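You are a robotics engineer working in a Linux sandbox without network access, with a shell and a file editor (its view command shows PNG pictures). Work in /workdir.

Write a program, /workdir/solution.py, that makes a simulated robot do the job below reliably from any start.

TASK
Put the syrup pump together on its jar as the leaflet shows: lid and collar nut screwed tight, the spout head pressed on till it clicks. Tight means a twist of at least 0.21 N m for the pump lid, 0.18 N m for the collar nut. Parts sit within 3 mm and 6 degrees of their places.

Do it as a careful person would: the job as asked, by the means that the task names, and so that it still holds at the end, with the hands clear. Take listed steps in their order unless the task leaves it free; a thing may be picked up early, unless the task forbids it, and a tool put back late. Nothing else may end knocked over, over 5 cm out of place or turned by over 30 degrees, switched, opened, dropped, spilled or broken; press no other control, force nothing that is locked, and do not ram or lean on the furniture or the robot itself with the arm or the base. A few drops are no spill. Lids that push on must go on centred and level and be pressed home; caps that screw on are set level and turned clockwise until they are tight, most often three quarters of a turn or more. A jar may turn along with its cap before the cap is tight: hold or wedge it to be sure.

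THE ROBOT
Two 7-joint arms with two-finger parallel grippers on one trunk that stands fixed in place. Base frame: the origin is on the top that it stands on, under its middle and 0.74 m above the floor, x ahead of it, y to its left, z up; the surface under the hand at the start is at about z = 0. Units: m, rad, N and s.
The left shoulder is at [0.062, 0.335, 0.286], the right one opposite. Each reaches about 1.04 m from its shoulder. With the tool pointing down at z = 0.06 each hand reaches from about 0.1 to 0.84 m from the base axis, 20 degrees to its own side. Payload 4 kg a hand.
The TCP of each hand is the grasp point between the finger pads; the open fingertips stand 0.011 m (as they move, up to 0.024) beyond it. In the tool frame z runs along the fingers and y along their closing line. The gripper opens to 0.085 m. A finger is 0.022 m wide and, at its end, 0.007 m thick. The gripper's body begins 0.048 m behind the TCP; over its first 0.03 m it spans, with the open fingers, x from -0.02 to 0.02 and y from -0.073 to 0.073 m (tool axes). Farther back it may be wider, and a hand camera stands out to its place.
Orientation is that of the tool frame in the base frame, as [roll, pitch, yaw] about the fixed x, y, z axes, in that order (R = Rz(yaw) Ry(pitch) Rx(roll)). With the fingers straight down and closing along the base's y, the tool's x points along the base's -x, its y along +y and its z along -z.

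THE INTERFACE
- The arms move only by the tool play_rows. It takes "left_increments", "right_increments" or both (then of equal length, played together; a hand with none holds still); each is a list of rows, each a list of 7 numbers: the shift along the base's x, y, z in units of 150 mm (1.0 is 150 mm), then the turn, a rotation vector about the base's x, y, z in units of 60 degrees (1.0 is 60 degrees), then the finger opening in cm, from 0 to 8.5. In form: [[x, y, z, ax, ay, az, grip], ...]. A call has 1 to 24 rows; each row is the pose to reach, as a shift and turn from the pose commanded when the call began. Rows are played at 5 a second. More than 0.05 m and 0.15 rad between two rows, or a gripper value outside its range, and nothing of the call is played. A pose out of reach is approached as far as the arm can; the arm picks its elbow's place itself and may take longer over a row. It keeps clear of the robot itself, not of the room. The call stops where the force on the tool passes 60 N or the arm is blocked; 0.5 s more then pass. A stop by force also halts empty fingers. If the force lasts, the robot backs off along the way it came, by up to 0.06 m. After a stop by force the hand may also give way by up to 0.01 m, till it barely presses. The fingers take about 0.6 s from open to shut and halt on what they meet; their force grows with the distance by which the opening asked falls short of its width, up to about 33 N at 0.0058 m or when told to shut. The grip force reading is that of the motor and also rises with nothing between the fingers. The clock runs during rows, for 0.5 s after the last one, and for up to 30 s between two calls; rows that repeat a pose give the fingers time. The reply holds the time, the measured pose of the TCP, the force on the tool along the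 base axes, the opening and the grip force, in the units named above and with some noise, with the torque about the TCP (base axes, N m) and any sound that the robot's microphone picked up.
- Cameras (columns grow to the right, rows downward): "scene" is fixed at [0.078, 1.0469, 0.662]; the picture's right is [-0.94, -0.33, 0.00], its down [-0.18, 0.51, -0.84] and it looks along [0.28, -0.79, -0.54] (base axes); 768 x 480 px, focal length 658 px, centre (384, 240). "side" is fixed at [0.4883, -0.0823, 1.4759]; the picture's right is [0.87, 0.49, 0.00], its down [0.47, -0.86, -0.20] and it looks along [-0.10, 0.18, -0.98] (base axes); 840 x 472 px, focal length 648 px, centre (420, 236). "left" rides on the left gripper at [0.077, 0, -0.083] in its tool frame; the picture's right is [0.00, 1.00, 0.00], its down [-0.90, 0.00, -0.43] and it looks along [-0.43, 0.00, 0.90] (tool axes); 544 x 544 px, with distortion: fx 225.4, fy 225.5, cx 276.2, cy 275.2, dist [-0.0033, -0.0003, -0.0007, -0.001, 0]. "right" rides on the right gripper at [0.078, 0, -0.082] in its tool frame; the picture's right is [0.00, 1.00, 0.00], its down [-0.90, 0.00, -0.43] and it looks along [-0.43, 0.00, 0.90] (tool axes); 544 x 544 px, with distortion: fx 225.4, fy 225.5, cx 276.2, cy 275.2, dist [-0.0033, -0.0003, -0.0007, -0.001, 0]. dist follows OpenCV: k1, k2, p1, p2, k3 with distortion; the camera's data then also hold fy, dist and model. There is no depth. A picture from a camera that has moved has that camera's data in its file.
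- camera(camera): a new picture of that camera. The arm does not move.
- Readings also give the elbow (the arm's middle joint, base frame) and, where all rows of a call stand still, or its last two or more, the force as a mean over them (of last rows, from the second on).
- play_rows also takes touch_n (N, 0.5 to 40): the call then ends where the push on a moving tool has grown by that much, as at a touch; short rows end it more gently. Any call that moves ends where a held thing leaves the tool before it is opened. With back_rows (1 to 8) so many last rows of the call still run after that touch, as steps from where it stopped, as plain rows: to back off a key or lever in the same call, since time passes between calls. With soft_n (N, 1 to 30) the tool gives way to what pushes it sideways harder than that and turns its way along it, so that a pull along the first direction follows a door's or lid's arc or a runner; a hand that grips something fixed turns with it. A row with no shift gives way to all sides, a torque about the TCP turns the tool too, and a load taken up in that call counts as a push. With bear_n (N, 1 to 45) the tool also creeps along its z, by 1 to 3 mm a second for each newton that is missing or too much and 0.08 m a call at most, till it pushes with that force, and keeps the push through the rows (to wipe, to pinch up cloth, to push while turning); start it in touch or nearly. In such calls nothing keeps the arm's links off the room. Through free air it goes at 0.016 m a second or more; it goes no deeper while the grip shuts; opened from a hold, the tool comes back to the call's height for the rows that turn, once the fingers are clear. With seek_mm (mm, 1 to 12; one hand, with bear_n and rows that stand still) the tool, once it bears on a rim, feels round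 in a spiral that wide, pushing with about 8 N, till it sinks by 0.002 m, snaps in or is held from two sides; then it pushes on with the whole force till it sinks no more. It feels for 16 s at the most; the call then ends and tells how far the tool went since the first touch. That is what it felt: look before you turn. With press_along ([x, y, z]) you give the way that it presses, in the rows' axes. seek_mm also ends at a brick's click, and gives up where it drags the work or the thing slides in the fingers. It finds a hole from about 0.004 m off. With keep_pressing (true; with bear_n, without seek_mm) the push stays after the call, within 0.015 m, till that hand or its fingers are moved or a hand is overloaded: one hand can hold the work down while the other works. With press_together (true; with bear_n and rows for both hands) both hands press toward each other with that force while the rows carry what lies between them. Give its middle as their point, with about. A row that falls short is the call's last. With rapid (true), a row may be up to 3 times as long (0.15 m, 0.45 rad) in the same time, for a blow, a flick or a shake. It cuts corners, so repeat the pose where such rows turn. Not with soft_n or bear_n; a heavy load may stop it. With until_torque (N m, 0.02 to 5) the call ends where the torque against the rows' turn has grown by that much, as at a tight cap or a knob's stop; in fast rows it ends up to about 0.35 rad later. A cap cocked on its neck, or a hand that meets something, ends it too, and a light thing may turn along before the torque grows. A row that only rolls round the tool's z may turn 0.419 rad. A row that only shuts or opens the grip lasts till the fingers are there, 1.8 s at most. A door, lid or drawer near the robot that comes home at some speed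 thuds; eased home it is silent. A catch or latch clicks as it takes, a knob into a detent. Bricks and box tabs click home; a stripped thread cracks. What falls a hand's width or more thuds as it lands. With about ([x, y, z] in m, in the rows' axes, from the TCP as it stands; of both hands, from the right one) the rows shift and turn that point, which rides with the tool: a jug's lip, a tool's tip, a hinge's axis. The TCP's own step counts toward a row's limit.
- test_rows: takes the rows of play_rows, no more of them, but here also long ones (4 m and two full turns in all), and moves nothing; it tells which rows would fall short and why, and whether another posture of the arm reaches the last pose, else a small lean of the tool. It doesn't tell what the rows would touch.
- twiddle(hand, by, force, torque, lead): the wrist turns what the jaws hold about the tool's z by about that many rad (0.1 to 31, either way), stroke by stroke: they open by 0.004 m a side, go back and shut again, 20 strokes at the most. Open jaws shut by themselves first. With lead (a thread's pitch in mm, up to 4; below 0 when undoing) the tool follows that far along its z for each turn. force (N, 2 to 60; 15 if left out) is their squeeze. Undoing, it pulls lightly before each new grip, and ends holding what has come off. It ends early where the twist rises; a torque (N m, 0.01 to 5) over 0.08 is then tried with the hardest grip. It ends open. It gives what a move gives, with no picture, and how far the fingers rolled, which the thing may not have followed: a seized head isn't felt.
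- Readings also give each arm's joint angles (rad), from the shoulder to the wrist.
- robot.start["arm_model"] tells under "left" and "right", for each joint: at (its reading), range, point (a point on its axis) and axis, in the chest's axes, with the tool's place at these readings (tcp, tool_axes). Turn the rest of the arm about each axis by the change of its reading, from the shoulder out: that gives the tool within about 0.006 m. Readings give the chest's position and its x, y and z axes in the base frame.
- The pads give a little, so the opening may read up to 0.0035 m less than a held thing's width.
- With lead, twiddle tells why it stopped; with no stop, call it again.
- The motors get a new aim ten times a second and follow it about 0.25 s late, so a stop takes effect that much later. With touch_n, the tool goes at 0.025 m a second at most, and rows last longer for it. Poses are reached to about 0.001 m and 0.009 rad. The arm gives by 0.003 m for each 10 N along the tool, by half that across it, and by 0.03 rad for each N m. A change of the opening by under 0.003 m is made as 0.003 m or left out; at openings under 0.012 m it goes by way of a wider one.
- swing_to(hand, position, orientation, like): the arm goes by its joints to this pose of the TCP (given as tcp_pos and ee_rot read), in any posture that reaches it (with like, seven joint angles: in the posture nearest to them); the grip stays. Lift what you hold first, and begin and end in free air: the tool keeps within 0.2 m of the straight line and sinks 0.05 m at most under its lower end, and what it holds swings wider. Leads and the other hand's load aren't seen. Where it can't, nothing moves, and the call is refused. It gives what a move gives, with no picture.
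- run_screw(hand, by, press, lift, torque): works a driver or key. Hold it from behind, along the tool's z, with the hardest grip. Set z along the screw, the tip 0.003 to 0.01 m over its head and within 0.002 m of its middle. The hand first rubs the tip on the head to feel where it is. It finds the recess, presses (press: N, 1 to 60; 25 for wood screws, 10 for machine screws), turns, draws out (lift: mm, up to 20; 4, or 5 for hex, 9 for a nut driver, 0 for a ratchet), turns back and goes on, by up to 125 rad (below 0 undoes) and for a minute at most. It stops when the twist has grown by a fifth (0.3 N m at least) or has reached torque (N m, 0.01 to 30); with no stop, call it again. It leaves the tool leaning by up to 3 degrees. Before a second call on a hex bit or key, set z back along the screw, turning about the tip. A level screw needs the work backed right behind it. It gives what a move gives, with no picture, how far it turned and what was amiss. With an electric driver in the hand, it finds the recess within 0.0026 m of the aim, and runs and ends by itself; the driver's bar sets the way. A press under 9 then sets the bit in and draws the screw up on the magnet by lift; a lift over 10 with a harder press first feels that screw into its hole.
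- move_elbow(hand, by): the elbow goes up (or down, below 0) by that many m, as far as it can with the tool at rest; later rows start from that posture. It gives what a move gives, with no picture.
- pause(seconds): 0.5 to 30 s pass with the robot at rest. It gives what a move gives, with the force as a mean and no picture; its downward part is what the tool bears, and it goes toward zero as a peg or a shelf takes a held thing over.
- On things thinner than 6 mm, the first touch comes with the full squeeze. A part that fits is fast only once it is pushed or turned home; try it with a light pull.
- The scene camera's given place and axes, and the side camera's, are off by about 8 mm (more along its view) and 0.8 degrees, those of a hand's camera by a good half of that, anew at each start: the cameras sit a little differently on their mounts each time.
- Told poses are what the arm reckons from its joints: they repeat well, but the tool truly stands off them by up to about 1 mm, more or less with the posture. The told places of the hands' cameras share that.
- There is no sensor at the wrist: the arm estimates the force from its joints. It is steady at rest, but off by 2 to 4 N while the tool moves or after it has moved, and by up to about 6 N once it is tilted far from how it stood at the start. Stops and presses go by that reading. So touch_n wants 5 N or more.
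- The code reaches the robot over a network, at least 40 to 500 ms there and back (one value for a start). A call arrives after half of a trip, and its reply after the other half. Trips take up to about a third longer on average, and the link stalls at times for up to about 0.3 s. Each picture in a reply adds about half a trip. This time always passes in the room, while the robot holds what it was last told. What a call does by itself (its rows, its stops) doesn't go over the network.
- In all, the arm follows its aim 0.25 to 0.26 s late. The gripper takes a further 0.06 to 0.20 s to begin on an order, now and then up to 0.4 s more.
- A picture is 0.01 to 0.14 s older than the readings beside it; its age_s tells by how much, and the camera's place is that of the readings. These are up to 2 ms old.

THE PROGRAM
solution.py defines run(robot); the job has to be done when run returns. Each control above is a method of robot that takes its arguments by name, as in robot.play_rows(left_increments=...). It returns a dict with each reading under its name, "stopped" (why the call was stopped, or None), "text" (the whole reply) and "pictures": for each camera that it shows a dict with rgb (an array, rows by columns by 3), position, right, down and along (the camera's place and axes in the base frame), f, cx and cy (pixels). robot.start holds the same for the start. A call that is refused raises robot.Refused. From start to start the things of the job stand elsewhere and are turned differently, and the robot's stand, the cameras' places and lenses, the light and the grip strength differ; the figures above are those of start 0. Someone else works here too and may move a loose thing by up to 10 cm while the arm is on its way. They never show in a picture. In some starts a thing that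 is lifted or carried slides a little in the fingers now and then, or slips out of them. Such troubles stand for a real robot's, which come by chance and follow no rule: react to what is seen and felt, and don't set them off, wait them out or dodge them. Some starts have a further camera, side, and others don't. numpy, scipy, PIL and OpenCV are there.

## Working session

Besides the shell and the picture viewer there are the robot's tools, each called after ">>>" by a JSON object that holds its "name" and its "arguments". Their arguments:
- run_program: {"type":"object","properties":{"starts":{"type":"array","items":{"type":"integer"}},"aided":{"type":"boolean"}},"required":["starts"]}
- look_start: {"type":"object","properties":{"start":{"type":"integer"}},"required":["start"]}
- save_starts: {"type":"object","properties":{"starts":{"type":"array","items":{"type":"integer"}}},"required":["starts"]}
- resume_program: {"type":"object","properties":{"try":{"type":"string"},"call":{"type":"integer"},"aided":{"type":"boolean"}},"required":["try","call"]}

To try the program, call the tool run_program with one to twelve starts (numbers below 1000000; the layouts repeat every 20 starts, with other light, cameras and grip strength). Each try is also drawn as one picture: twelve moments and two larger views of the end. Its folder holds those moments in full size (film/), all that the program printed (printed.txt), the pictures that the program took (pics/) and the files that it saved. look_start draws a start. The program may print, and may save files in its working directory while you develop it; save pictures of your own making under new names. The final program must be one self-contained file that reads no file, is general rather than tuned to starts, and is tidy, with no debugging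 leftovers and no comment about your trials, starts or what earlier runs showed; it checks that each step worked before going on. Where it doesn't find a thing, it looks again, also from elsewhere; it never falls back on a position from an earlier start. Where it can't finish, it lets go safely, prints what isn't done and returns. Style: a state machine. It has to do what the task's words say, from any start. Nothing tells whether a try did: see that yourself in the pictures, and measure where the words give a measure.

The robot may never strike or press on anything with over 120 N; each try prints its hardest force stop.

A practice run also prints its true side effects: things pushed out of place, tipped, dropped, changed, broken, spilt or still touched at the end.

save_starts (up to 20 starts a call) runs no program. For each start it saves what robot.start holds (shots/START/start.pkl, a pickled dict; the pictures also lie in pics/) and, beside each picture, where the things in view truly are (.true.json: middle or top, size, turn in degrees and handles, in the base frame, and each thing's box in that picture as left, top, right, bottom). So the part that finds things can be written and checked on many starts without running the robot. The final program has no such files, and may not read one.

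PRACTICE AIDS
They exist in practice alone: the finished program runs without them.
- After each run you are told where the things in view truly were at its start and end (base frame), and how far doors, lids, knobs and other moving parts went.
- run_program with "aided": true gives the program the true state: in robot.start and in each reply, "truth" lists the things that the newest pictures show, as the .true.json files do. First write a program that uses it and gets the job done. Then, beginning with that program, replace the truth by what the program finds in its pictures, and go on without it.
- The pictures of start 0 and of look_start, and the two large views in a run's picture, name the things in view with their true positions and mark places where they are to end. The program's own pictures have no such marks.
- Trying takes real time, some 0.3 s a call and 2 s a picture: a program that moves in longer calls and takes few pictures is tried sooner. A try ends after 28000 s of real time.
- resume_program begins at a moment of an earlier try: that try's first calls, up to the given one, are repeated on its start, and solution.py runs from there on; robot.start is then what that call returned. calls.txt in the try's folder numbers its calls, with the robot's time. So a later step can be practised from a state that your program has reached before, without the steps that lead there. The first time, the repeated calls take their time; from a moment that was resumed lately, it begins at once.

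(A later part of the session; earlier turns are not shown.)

```bash
cd /workdir; python3 -c "
import json,glob,pickle
for i in range(20):
    th={}
    for f in glob.glob(f'shots/{i}/pics/*.true.json'):
        for t in json.load(open(f))['things']: th[t['name']]=t
    s=pickle.load(open(f'shots/{i}/start.pkl','rb'))
    print('== ',i,list(s['pictures']),s['left_tcp_pos'],s['right_tcp_pos'],s['chest position'])
    for n,t in sorted(th.items()): print('   %-14s'%n,t['centre'],t['size'],t['yaw'],t['tilt'],t['foot_top_z'],{k:v for k,v in t.items() if k not in ('name','centre','size','yaw','tilt','foot_top_z','box')} or '')
"
```

```text
==  0 ['scene', 'right', 'left', 'side'] [0.4068, 0.4772, 0.328] [0.3761, 0.0, 0.2921] [0.0, -0.0001, 0.2858]
   collar nut     [0.232, 0.319, 0.014] [0.052, 0.052, 0.027] -176.0 0 [0.0, 0.027] 
   drain rack     [0.308, -0.065, 0.027] [0.22, 0.07, 0.054] -106.0 0 [0.0, 0.054] 
   guide bush     [0.357, 0.237, 0.013] [0.034, 0.034, 0.025] 88.0 0 [0.0, 0.025] 
   leaflet        [0.645, 0.49, 0.133] [0.42, 0.193, 0.265] -91.0 0 [0.0, 0.265] 
   portion ring   [0.303, 0.306, 0.008] [0.024, 0.024, 0.016] -176.0 0 [0.0, 0.016] 
   pump barrel    [0.252, -0.164, 0.022] [0.036, 0.036, 0.139] 13.0 93 [0.0, 0.044] 
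   pump lid       [0.447, 0.49, 0.022] [0.118, 0.118, 0.043] -153.0 0 [0.0, 0.043] 
   pump plunger   [0.301, -0.089, 0.054] [0.021, 0.021, 0.092] -106.0 0 [0.008, 0.1] 
   pump spring    [0.541, -0.06, 0.023] [0.021, 0.021, 0.045] -37.0 0 [0.0, 0.045] 
   spout head     [0.176, 0.153, 0.013] [0.102, 0.038, 0.026] -60.0 0 [0.0, 0.026] 
   syrup jar      [0.421, 0.135, 0.058] [0.132, 0.132, 0.115] -1.0 0 [0.0, 0.115] 
   valve ball     [0.213, 0.24, 0.007] [0.014, 0.014, 0.014] -9.0 0 [0.0, 0.014] 
==  1 ['scene', 'right', 'left', 'side'] [0.4318, 0.1561, 0.363] [0.4823, -0.2511, 0.2936] [-0.0002, 0.0001, 0.2857]
   collar nut     [0.681, -0.132, 0.014] [0.052, 0.052, 0.027] 79.0 0 [0.0, 0.027] 
   drain rack     [0.277, -0.156, 0.027] [0.22, 0.07, 0.054] 155.0 0 [0.0, 0.054] 
   guide bush     [0.116, -0.2, 0.013] [0.034, 0.034, 0.025] -56.0 0 [0.0, 0.025] 
   leaflet        [0.665, -0.336, 0.133] [0.42, 0.193, 0.265] 172.0 0 [0.0, 0.265] 
   portion ring   [0.296, 0.003, 0.008] [0.024, 0.024, 0.016] -2.0 0 [0.0, 0.016] 
   pump barrel    [0.251, -0.233, 0.016] [0.036, 0.036, 0.139] 153.0 81 [-0.013, 0.045] 
   pump lid       [0.619, 0.045, 0.022] [0.118, 0.118, 0.043] -53.0 0 [0.0, 0.043] 
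   pump plunger   [0.255, -0.145, 0.054] [0.021, 0.021, 0.092] 155.0 0 [0.008, 0.1] 
   pump spring    [0.269, 0.054, 0.023] [0.021, 0.021, 0.045] -42.0 0 [0.0, 0.045] 
   spout head     [0.799, 0.02, 0.013] [0.102, 0.038, 0.026] 101.0 0 [0.0, 0.026] 
   syrup jar      [0.413, 0.131, 0.058] [0.132, 0.132, 0.115] -116.0 0 [0.0, 0.115] 
   valve ball     [0.172, 0.053, 0.007] [0.014, 0.014, 0.014] 145.0 0 [0.0, 0.014] 
==  2 ['scene', 'right', 'left', 'side'] [0.4298, 0.1642, 0.3469] [0.4993, -0.2151, 0.2597] [0.0001, 0.0, 0.2857]
   collar nut     [0.593, 0.133, 0.014] [0.052, 0.052, 0.027] -168.0 0 [0.0, 0.027] 
   drain rack     [0.241, -0.144, 0.027] [0.22, 0.07, 0.054] -172.0 0 [0.0, 0.054] 
   guide bush     [0.081, 0.048, 0.013] [0.034, 0.034, 0.025] 157.0 0 [0.0, 0.025] 
   leaflet        [0.761, -0.334, 0.133] [0.42, 0.193, 0.265] -176.0 0 [0.0, 0.265] 
   portion ring   [0.308, -0.01, 0.008] [0.024, 0.024, 0.016] 70.0 0 [0.0, 0.016] 
   pump barrel    [0.374, -0.157, 0.014] [0.036, 0.036, 0.139] 127.0 87 [-0.008, 0.037] 
   pump lid       [0.725, -0.113, 0.022] [0.118, 0.118, 0.043] -83.0 0 [0.0, 0.043] 
   pump plunger   [0.216, -0.148, 0.054] [0.021, 0.021, 0.092] -172.0 0 [0.008, 0.1] 
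   pump spring    [0.42, -0.2, 0.023] [0.021, 0.021, 0.045] 19.0 0 [0.0, 0.045] 
   spout head     [0.756, 0.004, 0.013] [0.102, 0.038, 0.026] 1.0 0 [0.0, 0.026] 
   syrup jar      [0.484, 0.009, 0.058] [0.132, 0.132, 0.115] -173.0 0 [0.0, 0.115] 
   valve ball     [0.589, -0.192, 0.007] [0.014, 0.014, 0.014] -43.0 0 [0.0, 0.014] 
==  3 ['scene', 'right', 'left', 'side'] [0.424, 0.1773, 0.3442] [0.4318, -0.1583, 0.3277] [0.0, -0.0, 0.2857]
   collar nut     [0.589, 0.195, 0.014] [0.052, 0.052, 0.027] 30.0 0 [0.0, 0.027] 
   drain rack     [0.195, -0.024, 0.027] [0.22, 0.07, 0.054] 160.0 0 [0.0, 0.054] 
   guide bush     [0.472, 0.126, 0.013] [0.034, 0.034, 0.025] 81.0 0 [0.0, 0.025] 
   portion ring   [0.33, 0.127, 0.008] [0.024, 0.024, 0.016] 128.0 0 [0.0, 0.016] 
   pump barrel    [0.174, -0.17, 0.014] [0.036, 0.036, 0.139] -80.0 87 [-0.008, 0.037] 
   pump lid       [0.7, -0.103, 0.022] [0.118, 0.118, 0.043] 31.0 0 [0.0, 0.043] 
   pump plunger   [0.171, -0.016, 0.054] [0.021, 0.021, 0.092] 160.0 0 [0.008, 0.1] 
   pump spring    [0.48, 0.006, 0.023] [0.021, 0.021, 0.045] -69.0 0 [0.0, 0.045] 
   spout head     [0.83, -0.029, 0.013] [0.102, 0.038, 0.026] -75.0 0 [0.0, 0.026] 
   syrup jar      [0.49, -0.107, 0.058] [0.132, 0.132, 0.115] 8.0 0 [0.0, 0.115] 
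   valve ball     [0.056, -0.125, 0.007] [0.014, 0.014, 0.014] -21.0 0 [0.0, 0.014] 
==  4 ['scene', 'right', 'left', 'side'] [0.444, 0.1203, 0.2905] [0.4835, -0.2485, 0.3246] [-0.0, 0.0002, 0.2858]
   collar nut     [0.236, 0.385, 0.014] [0.052, 0.052, 0.027] -131.0 0 [0.0, 0.027] 
   drain rack     [0.351, -0.181, 0.027] [0.22, 0.07, 0.054] -93.0 0 [0.0, 0.054] 
   guide bush     [0.523, -0.121, 0.013] [0.034, 0.034, 0.025] 121.0 0 [0.0, 0.025] 
   leaflet        [0.461, 0.402, 0.133] [0.42, 0.193, 0.265] -79.0 0 [0.0, 0.265] 
   portion ring   [0.17, -0.171, 0.008] [0.024, 0.024, 0.016] -82.0 0 [0.0, 0.016] 
   pump barrel    [0.293, -0.306, 0.014] [0.036, 0.036, 0.139] -89.0 87 [-0.008, 0.037] 
   pump lid       [0.162, 0.194, 0.022] [0.118, 0.118, 0.043] 85.0 0 [0.0, 0.043] 
   pump plunger   [0.349, -0.206, 0.054] [0.021, 0.021, 0.092] -93.0 0 [0.008, 0.1] 
   pump spring    [0.252, -0.205, 0.023] [0.021, 0.021, 0.045] -66.0 0 [0.0, 0.045] 
   spout head     [0.413, 0.063, 0.013] [0.102, 0.038, 0.026] -138.0 0 [0.0, 0.026] 
   syrup jar      [0.174, -0.012, 0.058] [0.132, 0.132, 0.115] 79.0 0 [0.0, 0.115] 
   valve ball     [0.215, -0.289, 0.007] [0.014, 0.014, 0.014] 9.0 72 [-0.005, 0.019] 
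==  5 ['scene', 'right', 'left', 'side'] [0.4449, 0.4419, 0.3001] [0.4564, -0.0567, 0.282] [0.0001, 0.0, 0.2859]
   collar nut     [0.219, 0.25, 0.014] [0.052, 0.052, 0.027] -27.0 0 [0.0, 0.027] 
   drain rack     [0.45, 0.016, 0.027] [0.22, 0.07, 0.054] -93.0 0 [0.0, 0.054] 
   guide bush     [0.277, -0.033, 0.013] [0.034, 0.034, 0.025] -28.0 0 [0.0, 0.025] 
   leaflet        [0.565, 0.4, 0.133] [0.42, 0.193, 0.265] -92.0 0 [0.0, 0.265] 
   portion ring   [0.28, -0.107, 0.008] [0.024, 0.024, 0.016] -22.0 0 [0.0, 0.016] 
   pump barrel    [0.511, -0.142, 0.014] [0.036, 0.036, 0.139] 105.0 87 [-0.014, 0.043] 
   pump lid       [0.302, 0.368, 0.022] [0.118, 0.118, 0.043] 88.0 0 [0.0, 0.043] 
   pump plunger   [0.449, -0.009, 0.054] [0.021, 0.021, 0.092] -93.0 0 [0.008, 0.1] 
   pump spring    [0.407, 0.169, 0.023] [0.021, 0.021, 0.045] -105.0 0 [0.0, 0.045] 
   spout head     [0.131, 0.532, 0.013] [0.102, 0.038, 0.026] 34.0 0 [0.0, 0.026] 
   syrup jar      [0.195, 0.096, 0.058] [0.132, 0.132, 0.115] -156.0 0 [0.0, 0.115] 
   valve ball     [0.289, 0.229, 0.007] [0.014, 0.014, 0.014] -61.0 0 [0.0, 0.014] 
==  6 ['scene', 'right', 'left', 'side'] [0.4574, 0.05, 0.3659] [0.3734, -0.2684, 0.3215] [-0.0002, 0.0, 0.2857]
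   collar nut     [0.192, 0.177, 0.014] [0.052, 0.052, 0.027] 124.0 0 [0.0, 0.027] 
   drain rack     [0.372, -0.186, 0.027] [0.22, 0.07, 0.054] -91.0 0 [0.0, 0.054] 
   guide bush     [0.218, -0.306, 0.013] [0.034, 0.034, 0.025] -83.0 0 [0.0, 0.025] 
   leaflet        [0.629, 0.252, 0.133] [0.42, 0.193, 0.265] -94.0 0 [0.0, 0.265] 
   portion ring   [0.442, -0.273, 0.008] [0.024, 0.024, 0.016] -125.0 0 [0.0, 0.016] 
   pump barrel    [0.434, -0.133, 0.016] [0.036, 0.036, 0.139] -27.0 81 [-0.013, 0.045] 
   pump lid       [0.374, 0.303, 0.022] [0.118, 0.118, 0.043] -87.0 0 [0.0, 0.043] 
   pump plunger   [0.371, -0.211, 0.054] [0.021, 0.021, 0.092] -91.0 0 [0.008, 0.1] 
   pump spring    [0.489, -0.291, 0.023] [0.021, 0.021, 0.045] 59.0 0 [0.0, 0.045] 
   spout head     [0.194, 0.043, 0.013] [0.102, 0.038, 0.026] -132.0 0 [0.0, 0.026] 
   syrup jar      [0.373, 0.082, 0.058] [0.132, 0.132, 0.115] -80.0 0 [0.0, 0.115] 
   valve ball     [0.431, -0.383, 0.007] [0.014, 0.014, 0.014] 87.0 0 [0.0, 0.014] 
==  7 ['scene', 'right', 'left', 'side'] [0.4763, 0.2614, 0.2892] [0.4396, -0.1369, 0.3301] [-0.0001, 0.0, 0.2858]
   collar nut     [0.562, 0.111, 0.014] [0.052, 0.052, 0.027] 9.0 0 [0.0, 0.027] 
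   drain rack     [0.432, -0.138, 0.027] [0.22, 0.07, 0.054] -107.0 0 [0.0, 0.054] 
   guide bush     [0.318, -0.147, 0.013] [0.034, 0.034, 0.025] -120.0 0 [0.0, 0.025] 
   leaflet        [0.638, 0.409, 0.133] [0.42, 0.193, 0.265] -90.0 0 [0.0, 0.265] 
   portion ring   [0.174, 0.062, 0.008] [0.024, 0.024, 0.016] -142.0 0 [0.0, 0.016] 
   pump barrel    [0.329, -0.202, 0.014] [0.036, 0.036, 0.139] 163.0 87 [-0.013, 0.042] 
   pump lid       [0.266, 0.427, 0.022] [0.118, 0.118, 0.043] 49.0 0 [0.0, 0.043] 
   pump plunger   [0.424, -0.162, 0.054] [0.021, 0.021, 0.092] -107.0 0 [0.008, 0.1] 
   pump spring    [0.403, 0.017, 0.023] [0.021, 0.021, 0.045] 124.0 0 [0.0, 0.045] 
   spout head     [0.428, 0.178, 0.013] [0.102, 0.038, 0.026] -110.0 0 [0.0, 0.026] 
   syrup jar      [0.257, 0.205, 0.058] [0.132, 0.132, 0.115] -45.0 0 [0.0, 0.115] 
   valve ball     [0.228, -0.136, 0.007] [0.014, 0.014, 0.014] 91.0 0 [0.0, 0.014] 
==  8 ['scene', 'right', 'left', 'side'] [0.4368, 0.1449, 0.3048] [0.3719, -0.269, 0.3617] [-0.0001, -0.0, 0.286]
   collar nut     [0.156, 0.282, 0.014] [0.052, 0.052, 0.027] -1.0 0 [0.0, 0.027] 
   drain rack     [0.328, -0.162, 0.027] [0.22, 0.07, 0.054] -88.0 0 [0.0, 0.054] 
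   guide bush     [0.415, -0.23, 0.013] [0.034, 0.034, 0.025] -130.0 0 [0.0, 0.025] 
   leaflet        [0.637, 0.292, 0.133] [0.42, 0.193, 0.265] -89.0 0 [0.0, 0.265] 
   portion ring   [0.269, -0.288, 0.008] [0.024, 0.024, 0.016] 75.0 0 [0.0, 0.016] 
   pump barrel    [0.33, -0.34, 0.014] [0.036, 0.036, 0.139] -36.0 87 [-0.013, 0.041] 
   pump lid       [0.332, 0.223, 0.022] [0.118, 0.118, 0.043] 6.0 0 [0.0, 0.043] 
   pump plunger   [0.329, -0.187, 0.054] [0.021, 0.021, 0.092] -88.0 0 [0.008, 0.1] 
   pump spring    [0.561, -0.142, 0.023] [0.021, 0.021, 0.045] -16.0 0 [0.0, 0.045] 
   spout head     [0.503, -0.036, 0.013] [0.102, 0.038, 0.026] -59.0 0 [0.0, 0.026] 
   syrup jar      [0.274, 0.041, 0.058] [0.132, 0.132, 0.115] -86.0 0 [0.0, 0.115] 
   valve ball     [0.188, -0.103, 0.007] [0.014, 0.014, 0.014] -76.0 0 [0.0, 0.014] 
==  9 ['scene', 'right', 'left', 'side'] [0.5358, 0.0923, 0.2806] [0.4595, -0.2906, 0.2925] [0.0001, -0.0001, 0.2857]
   collar nut     [0.219, -0.077, 0.014] [0.052, 0.052, 0.027] -111.0 0 [0.0, 0.027] 
   drain rack     [0.423, -0.2, 0.027] [0.22, 0.07, 0.054] -78.0 0 [0.0, 0.054] 
   guide bush     [0.327, -0.065, 0.013] [0.034, 0.034, 0.025] 158.0 0 [0.0, 0.025] 
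   leaflet        [0.648, 0.344, 0.133] [0.42, 0.193, 0.265] -85.0 0 [0.0, 0.265] 
   portion ring   [0.273, -0.229, 0.008] [0.024, 0.024, 0.016] 0.0 0 [0.0, 0.016] 
   pump barrel    [0.251, 0.051, 0.014] [0.036, 0.036, 0.139] 161.0 87 [-0.015, 0.044] 
   pump lid       [0.411, 0.307, 0.022] [0.118, 0.118, 0.043] -22.0 0 [0.0, 0.043] 
   pump plunger   [0.428, -0.225, 0.054] [0.021, 0.021, 0.092] -78.0 0 [0.008, 0.1] 
   pump spring    [0.281, -0.167, 0.023] [0.021, 0.021, 0.045] 126.0 0 [0.0, 0.045] 
   spout head     [0.251, 0.246, 0.013] [0.102, 0.038, 0.026] 159.0 0 [0.0, 0.026] 
   syrup jar      [0.384, 0.086, 0.058] [0.132, 0.132, 0.115] -90.0 0 [0.0, 0.115] 
   valve ball     [0.437, -0.016, 0.007] [0.014, 0.014, 0.014] 36.0 0 [0.0, 0.014] 
==  10 ['scene', 'right', 'left', 'side'] [0.3769, 0.2623, 0.3617] [0.4337, -0.1521, 0.3311] [-0.0001, -0.0002, 0.2858]
   collar nut     [0.194, 0.225, 0.014] [0.052, 0.052, 0.027] 11.0 0 [0.0, 0.027] 
   drain rack     [0.315, -0.007, 0.027] [0.22, 0.07, 0.054] -105.0 0 [0.0, 0.054] 
   guide bush     [0.539, 0.086, 0.013] [0.034, 0.034, 0.025] 104.0 0 [0.0, 0.025] 
   leaflet        [0.541, 0.367, 0.133] [0.42, 0.193, 0.265] -90.0 0 [0.0, 0.265] 
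   portion ring   [0.27, -0.157, 0.008] [0.024, 0.024, 0.016] -136.0 0 [0.0, 0.016] 
   pump barrel    [0.146, -0.002, 0.014] [0.036, 0.036, 0.139] -89.0 87 [-0.01, 0.039] 
   pump lid       [0.347, 0.384, 0.022] [0.118, 0.118, 0.043] 83.0 0 [0.0, 0.043] 
   pump plunger   [0.309, -0.032, 0.054] [0.021, 0.021, 0.092] -105.0 0 [0.008, 0.1] 
   pump spring    [0.18, 0.115, 0.023] [0.021, 0.021, 0.045] -78.0 0 [0.0, 0.045] 
   spout head     [0.152, 0.451, 0.013] [0.102, 0.038, 0.026] -132.0 0 [0.0, 0.026] 
   syrup jar      [0.352, 0.222, 0.058] [0.132, 0.132, 0.115] 90.0 0 [0.0, 0.115] 
   valve ball     [0.343, -0.238, 0.007] [0.014, 0.014, 0.014] 65.0 0 [0.0, 0.014] 
==  11 ['scene', 'right', 'left', 'side'] [0.4475, 0.1069, 0.2582] [0.4729, -0.2686, 0.3142] [0.0001, -0.0001, 0.2859]
   collar nut     [0.192, 0.116, 0.014] [0.052, 0.052, 0.027] 48.0 0 [0.0, 0.027] 
   drain rack     [0.472, -0.217, 0.027] [0.22, 0.07, 0.054] -109.0 0 [0.0, 0.054] 
   guide bush     [0.176, -0.007, 0.013] [0.034, 0.034, 0.025] 178.0 0 [0.0, 0.025] 
   leaflet        [0.591, 0.422, 0.133] [0.42, 0.193, 0.265] -95.0 0 [0.0, 0.265] 
   portion ring   [0.333, -0.111, 0.008] [0.024, 0.024, 0.016] 120.0 0 [0.0, 0.016] 
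   pump barrel    [0.397, -0.227, 0.016] [0.036, 0.036, 0.139] 49.0 81 [-0.018, 0.05] 
   pump lid       [0.36, 0.278, 0.022] [0.118, 0.118, 0.043] -81.0 0 [0.0, 0.043] 
   pump plunger   [0.463, -0.24, 0.054] [0.021, 0.021, 0.092] -109.0 0 [0.008, 0.1] 
   pump spring    [0.439, -0.031, 0.023] [0.021, 0.021, 0.045] -173.0 0 [0.0, 0.045] 
   spout head     [0.177, 0.433, 0.013] [0.102, 0.038, 0.026] 117.0 0 [0.0, 0.026] 
   syrup jar      [0.34, 0.076, 0.058] [0.132, 0.132, 0.115] -95.0 0 [0.0, 0.115] 
   valve ball     [0.246, -0.231, 0.007] [0.014, 0.014, 0.014] -121.0 0 [0.0, 0.014] 
==  12 ['scene', 'right', 'left', 'side'] [0.4352, 0.15, 0.2727] [0.4179, -0.192, 0.3241] [-0.0001, -0.0001, 0.2858]
   collar nut     [0.421, 0.04, 0.014] [0.052, 0.052, 0.027] -56.0 0 [0.0, 0.027] 
   drain rack     [0.245, -0.065, 0.027] [0.22, 0.07, 0.054] -144.0 0 [0.0, 0.054] 
   guide bush     [0.621, -0.039, 0.013] [0.034, 0.034, 0.025] -103.0 0 [0.0, 0.025] 
   leaflet        [0.623, -0.339, 0.133] [0.42, 0.193, 0.265] -177.0 0 [0.0, 0.265] 
   portion ring   [0.517, 0.127, 0.008] [0.024, 0.024, 0.016] 164.0 0 [0.0, 0.016] 
   pump barrel    [0.257, -0.122, 0.016] [0.036, 0.036, 0.139] -2.0 88 [-0.005, 0.036] 
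   pump lid       [0.736, -0.102, 0.022] [0.118, 0.118, 0.043] 69.0 0 [0.0, 0.043] 
   pump plunger   [0.225, -0.08, 0.054] [0.021, 0.021, 0.092] -144.0 0 [0.008, 0.1] 
   pump spring    [0.392, 0.19, 0.023] [0.021, 0.021, 0.045] -53.0 0 [0.0, 0.045] 
   spout head     [0.549, 0.219, 0.013] [0.102, 0.038, 0.026] 13.0 0 [0.0, 0.026] 
   syrup jar      [0.448, -0.124, 0.058] [0.132, 0.132, 0.115] 80.0 0 [0.0, 0.115] 
   valve ball     [0.247, -0.03, 0.015] [0.014, 0.014, 0.014] 36.0 0 [0.008, 0.022] 
==  13 ['scene', 'right', 'left', 'side'] [0.4279, 0.1664, 0.3563] [0.4634, -0.2845, 0.2693] [0.0, 0.0001, 0.2858]
   collar nut     [0.474, -0.106, 0.014] [0.052, 0.052, 0.027] -17.0 0 [0.0, 0.027] 
   drain rack     [0.201, -0.149, 0.027] [0.22, 0.07, 0.054] -170.0 0 [0.0, 0.054] 
   guide bush     [0.442, -0.187, 0.013] [0.034, 0.034, 0.025] -39.0 0 [0.0, 0.025] 
   leaflet        [0.758, -0.333, 0.133] [0.42, 0.193, 0.265] 178.0 0 [0.0, 0.265] 
   portion ring   [0.37, 0.022, 0.008] [0.024, 0.024, 0.016] -17.0 0 [0.0, 0.016] 
   pump barrel    [0.376, -0.184, 0.014] [0.036, 0.036, 0.139] -140.0 87 [-0.015, 0.044] 
   pump lid       [0.745, -0.063, 0.022] [0.118, 0.118, 0.043] 95.0 0 [0.0, 0.043] 
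   pump plunger   [0.176, -0.153, 0.054] [0.021, 0.021, 0.092] -170.0 0 [0.008, 0.1] 
   pump spring    [0.317, 0.079, 0.023] [0.021, 0.021, 0.045] -89.0 0 [0.0, 0.045] 
   spout head     [0.674, 0.14, 0.013] [0.102, 0.038, 0.026] -97.0 0 [0.0, 0.026] 
   syrup jar      [0.531, 0.027, 0.058] [0.132, 0.132, 0.115] 167.0 0 [0.0, 0.115] 
   valve ball     [0.24, -0.05, 0.007] [0.014, 0.014, 0.014] 110.0 0 [0.0, 0.014] 
==  14 ['scene', 'right', 'left', 'side'] [0.4761, 0.2628, 0.2575] [0.4898, -0.2362, 0.3204] [-0.0, 0.0, 0.2858]
   collar nut     [0.205, 0.235, 0.014] [0.052, 0.052, 0.027] 26.0 0 [0.0, 0.027] 
   drain rack     [0.438, -0.074, 0.027] [0.22, 0.07, 0.054] -57.0 0 [0.0, 0.054] 
   guide bush     [0.273, -0.215, 0.013] [0.034, 0.034, 0.025] 63.0 0 [0.0, 0.025] 
   leaflet        [0.636, 0.44, 0.133] [0.42, 0.193, 0.265] -92.0 0 [0.0, 0.265] 
   portion ring   [0.44, -0.241, 0.008] [0.024, 0.024, 0.016] 176.0 0 [0.0, 0.016] 
   pump barrel    [0.482, -0.011, 0.014] [0.036, 0.036, 0.139] -170.0 87 [-0.014, 0.043] 
   pump lid       [0.337, 0.393, 0.022] [0.118, 0.118, 0.043] 157.0 0 [0.0, 0.043] 
   pump plunger   [0.451, -0.096, 0.054] [0.021, 0.021, 0.092] -57.0 0 [0.008, 0.1] 
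   pump spring    [0.201, -0.107, 0.023] [0.021, 0.021, 0.045] -161.0 0 [0.0, 0.045] 
   spout head     [0.295, 0.18, 0.013] [0.102, 0.038, 0.026] 101.0 0 [0.0, 0.026] 
   syrup jar      [0.171, 0.081, 0.058] [0.132, 0.132, 0.115] 98.0 0 [0.0, 0.115] 
   valve ball     [0.192, -0.025, 0.007] [0.014, 0.014, 0.014] -128.0 0 [0.0, 0.014] 
==  15 ['scene', 'right', 'left', 'side'] [0.431, 0.1609, 0.2762] [0.4386, -0.1379, 0.3266] [-0.0001, -0.0, 0.2858]
   collar nut     [0.114, 0.129, 0.014] [0.052, 0.052, 0.027] 116.0 0 [0.0, 0.027] 
   drain rack     [0.348, -0.121, 0.027] [0.22, 0.07, 0.054] -91.0 0 [0.0, 0.054] 
   guide bush     [0.425, 0.015, 0.013] [0.034, 0.034, 0.025] 78.0 0 [0.0, 0.025] 
   leaflet        [0.546, 0.347, 0.133] [0.42, 0.193, 0.265] -87.0 0 [0.0, 0.265] 
   portion ring   [0.21, -0.059, 0.008] [0.024, 0.024, 0.016] -70.0 0 [0.0, 0.016] 
   pump barrel    [0.275, -0.241, 0.014] [0.036, 0.036, 0.139] -91.0 87 [-0.008, 0.037] 
   pump lid       [0.319, 0.351, 0.022] [0.118, 0.118, 0.043] -107.0 0 [0.0, 0.043] 
   pump plunger   [0.347, -0.146, 0.054] [0.021, 0.021, 0.092] -91.0 0 [0.008, 0.1] 
   pump spring    [0.254, 0.005, 0.023] [0.021, 0.021, 0.045] 11.0 0 [0.0, 0.045] 
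   spout head     [0.177, 0.345, 0.013] [0.102, 0.038, 0.026] 32.0 0 [0.0, 0.026] 
   syrup jar      [0.265, 0.141, 0.058] [0.132, 0.132, 0.115] 114.0 0 [0.0, 0.115] 
   valve ball     [0.239, -0.18, 0.007] [0.014, 0.014, 0.014] 149.0 0 [0.0, 0.014] 
==  16 ['scene', 'right', 'left', 'side'] [0.5354, 0.0951, 0.2653] [0.4589, -0.2916, 0.2612] [-0.0, 0.0001, 0.2858]
   collar nut     [0.227, -0.083, 0.014] [0.052, 0.052, 0.027] 43.0 0 [0.0, 0.027] 
   drain rack     [0.417, -0.226, 0.027] [0.22, 0.07, 0.054] -86.0 0 [0.0, 0.054] 
   guide bush     [0.176, 0.05, 0.013] [0.034, 0.034, 0.025] 151.0 0 [0.0, 0.025] 
   leaflet        [0.64, 0.304, 0.133] [0.42, 0.193, 0.265] -86.0 0 [0.0, 0.265] 
   portion ring   [0.503, -0.01, 0.008] [0.024, 0.024, 0.016] -14.0 0 [0.0, 0.016] 
   pump barrel    [0.473, -0.094, 0.014] [0.036, 0.036, 0.139] -161.0 87 [-0.012, 0.041] 
   pump lid       [0.335, 0.231, 0.022] [0.118, 0.118, 0.043] 112.0 0 [0.0, 0.043] 
   pump plunger   [0.419, -0.251, 0.054] [0.021, 0.021, 0.092] -86.0 0 [0.008, 0.1] 
   pump spring    [0.203, -0.202, 0.023] [0.021, 0.021, 0.045] 77.0 0 [0.0, 0.045] 
   spout head     [0.195, 0.419, 0.013] [0.102, 0.038, 0.026] 76.0 0 [0.0, 0.026] 
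   syrup jar      [0.371, 0.016, 0.058] [0.132, 0.132, 0.115] -86.0 0 [0.0, 0.115] 
   valve ball     [0.368, -0.153, 0.007] [0.014, 0.014, 0.014] 32.0 0 [0.0, 0.014] 
==  17 ['scene', 'right', 'left', 'side'] [0.4177, 0.1937, 0.2675] [0.3659, -0.0874, 0.3412] [0.0002, 0.0, 0.286]
   collar nut     [0.278, 0.318, 0.014] [0.052, 0.052, 0.027] 55.0 0 [0.0, 0.027] 
   drain rack     [0.367, -0.07, 0.027] [0.22, 0.07, 0.054] -92.0 0 [0.0, 0.054] 
   guide bush     [0.168, -0.082, 0.013] [0.034, 0.034, 0.025] -132.0 0 [0.0, 0.025] 
   leaflet        [0.615, 0.511, 0.133] [0.42, 0.193, 0.265] -92.0 0 [0.0, 0.265] 
   portion ring   [0.226, -0.177, 0.008] [0.024, 0.024, 0.016] -40.0 0 [0.0, 0.016] 
   pump barrel    [0.327, 0.178, 0.014] [0.036, 0.036, 0.139] -39.0 87 [-0.013, 0.042] 
   pump lid       [0.397, 0.358, 0.022] [0.118, 0.118, 0.043] -95.0 0 [0.0, 0.043] 
   pump plunger   [0.366, -0.095, 0.054] [0.021, 0.021, 0.092] -92.0 0 [0.008, 0.1] 
   pump spring    [0.153, -0.007, 0.023] [0.021, 0.021, 0.045] -78.0 0 [0.0, 0.045] 
   spout head     [0.092, 0.442, 0.013] [0.102, 0.038, 0.026] 165.0 0 [0.0, 0.026] 
   syrup jar      [0.471, 0.139, 0.058] [0.132, 0.132, 0.115] 170.0 0 [0.0, 0.115] 
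   valve ball     [0.473, -0.045, 0.007] [0.014, 0.014, 0.014] 117.0 0 [0.0, 0.014] 
==  18 ['scene', 'right', 'left', 'side'] [0.4835, 0.499, 0.2915] [0.3764, -0.0092, 0.3065] [-0.0, -0.0001, 0.2858]
   collar nut     [0.176, 0.009, 0.014] [0.052, 0.052, 0.027] -116.0 0 [0.0, 0.027] 
   drain rack     [0.279, -0.131, 0.027] [0.22, 0.07, 0.054] -97.0 0 [0.0, 0.054] 
   guide bush     [0.414, -0.015, 0.013] [0.034, 0.034, 0.025] 87.0 0 [0.0, 0.025] 
   leaflet        [0.609, 0.334, 0.133] [0.42, 0.193, 0.265] -103.0 0 [0.0, 0.265] 
   portion ring   [0.217, 0.076, 0.008] [0.024, 0.024, 0.016] -14.0 0 [0.0, 0.016] 
   pump barrel    [0.3, 0.072, 0.014] [0.036, 0.036, 0.139] 151.0 87 [-0.012, 0.041] 
   pump lid       [0.367, 0.44, 0.022] [0.118, 0.118, 0.043] 94.0 0 [0.0, 0.043] 
   pump plunger   [0.276, -0.156, 0.054] [0.021, 0.021, 0.092] -97.0 0 [0.008, 0.1] 
   pump spring    [0.47, -0.113, 0.023] [0.021, 0.021, 0.045] 27.0 0 [0.0, 0.045] 
   spout head     [0.19, 0.355, 0.013] [0.102, 0.038, 0.026] 30.0 0 [0.0, 0.026] 
   syrup jar      [0.372, 0.254, 0.058] [0.132, 0.132, 0.115] -96.0 0 [0.0, 0.115] 
   valve ball     [0.207, 0.108, 0.007] [0.014, 0.014, 0.014] -166.0 0 [0.0, 0.014] 
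==  19 ['scene', 'right', 'left', 'side'] [0.4343, 0.1521, 0.2945] [0.4643, -0.2828, 0.3413] [0.0001, 0.0001, 0.2857]
   collar nut     [0.133, 0.062, 0.014] [0.052, 0.052, 0.027] 140.0 0 [0.0, 0.027] 
   drain rack     [0.35, -0.215, 0.027] [0.22, 0.07, 0.054] -90.0 0 [0.0, 0.054] 
   guide bush     [0.135, -0.164, 0.013] [0.034, 0.034, 0.025] 151.0 0 [0.0, 0.025] 
   leaflet        [0.576, 0.237, 0.133] [0.42, 0.193, 0.265] -80.0 0 [0.0, 0.265] 
   portion ring   [0.547, -0.103, 0.008] [0.024, 0.024, 0.016] -63.0 0 [0.0, 0.016] 
   pump barrel    [0.388, -0.062, 0.016] [0.036, 0.036, 0.139] 171.0 88 [-0.005, 0.036] 
   pump lid       [0.293, 0.239, 0.022] [0.118, 0.118, 0.043] 72.0 0 [0.0, 0.043] 
   pump plunger   [0.35, -0.24, 0.054] [0.021, 0.021, 0.092] -90.0 0 [0.008, 0.1] 
   pump spring    [0.187, -0.032, 0.023] [0.021, 0.021, 0.045] -119.0 0 [0.0, 0.045] 
   spout head     [0.028, 0.222, 0.013] [0.102, 0.038, 0.026] -149.0 0 [0.0, 0.026] 
   syrup jar      [0.291, 0.055, 0.058] [0.132, 0.132, 0.115] 89.0 0 [0.0, 0.115] 
   valve ball     [0.381, 0.043, 0.007] [0.014, 0.014, 0.014] -34.0 0 [0.0, 0.014] 
```

```bash
cd /workdir; mkdir -p view; python3 -c "
import cv2,numpy as np
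for k in range(0,20,10):
  ims=[cv2.resize(cv2.imread(f'shots/{i}/pics/000_side.png'),(672,378),interpolation=cv2.INTER_AREA) for i in range(k,k+10)]
  ims+= [np.zeros_like(ims[0])]*2
  cv2.imwrite(f'view/side{k}.png',np.vstack([np.hstack(ims[j:j+3]) for j in range(0,12,3)]))
  ims=[cv2.resize(cv2.imread(f'shots/{i}/pics/000_scene.png'),(640,400),interpolation=cv2.INTER_AREA) for i in range(k,k+10)]
  ims+= [np.zeros_like(ims[0])]*2
  cv2.imwrite(f'view/scene{k}.png',np.vstack([np.hstack(ims[j:j+3]) for j in range(0,12,3)]))
"
```

```text
(no output)
```

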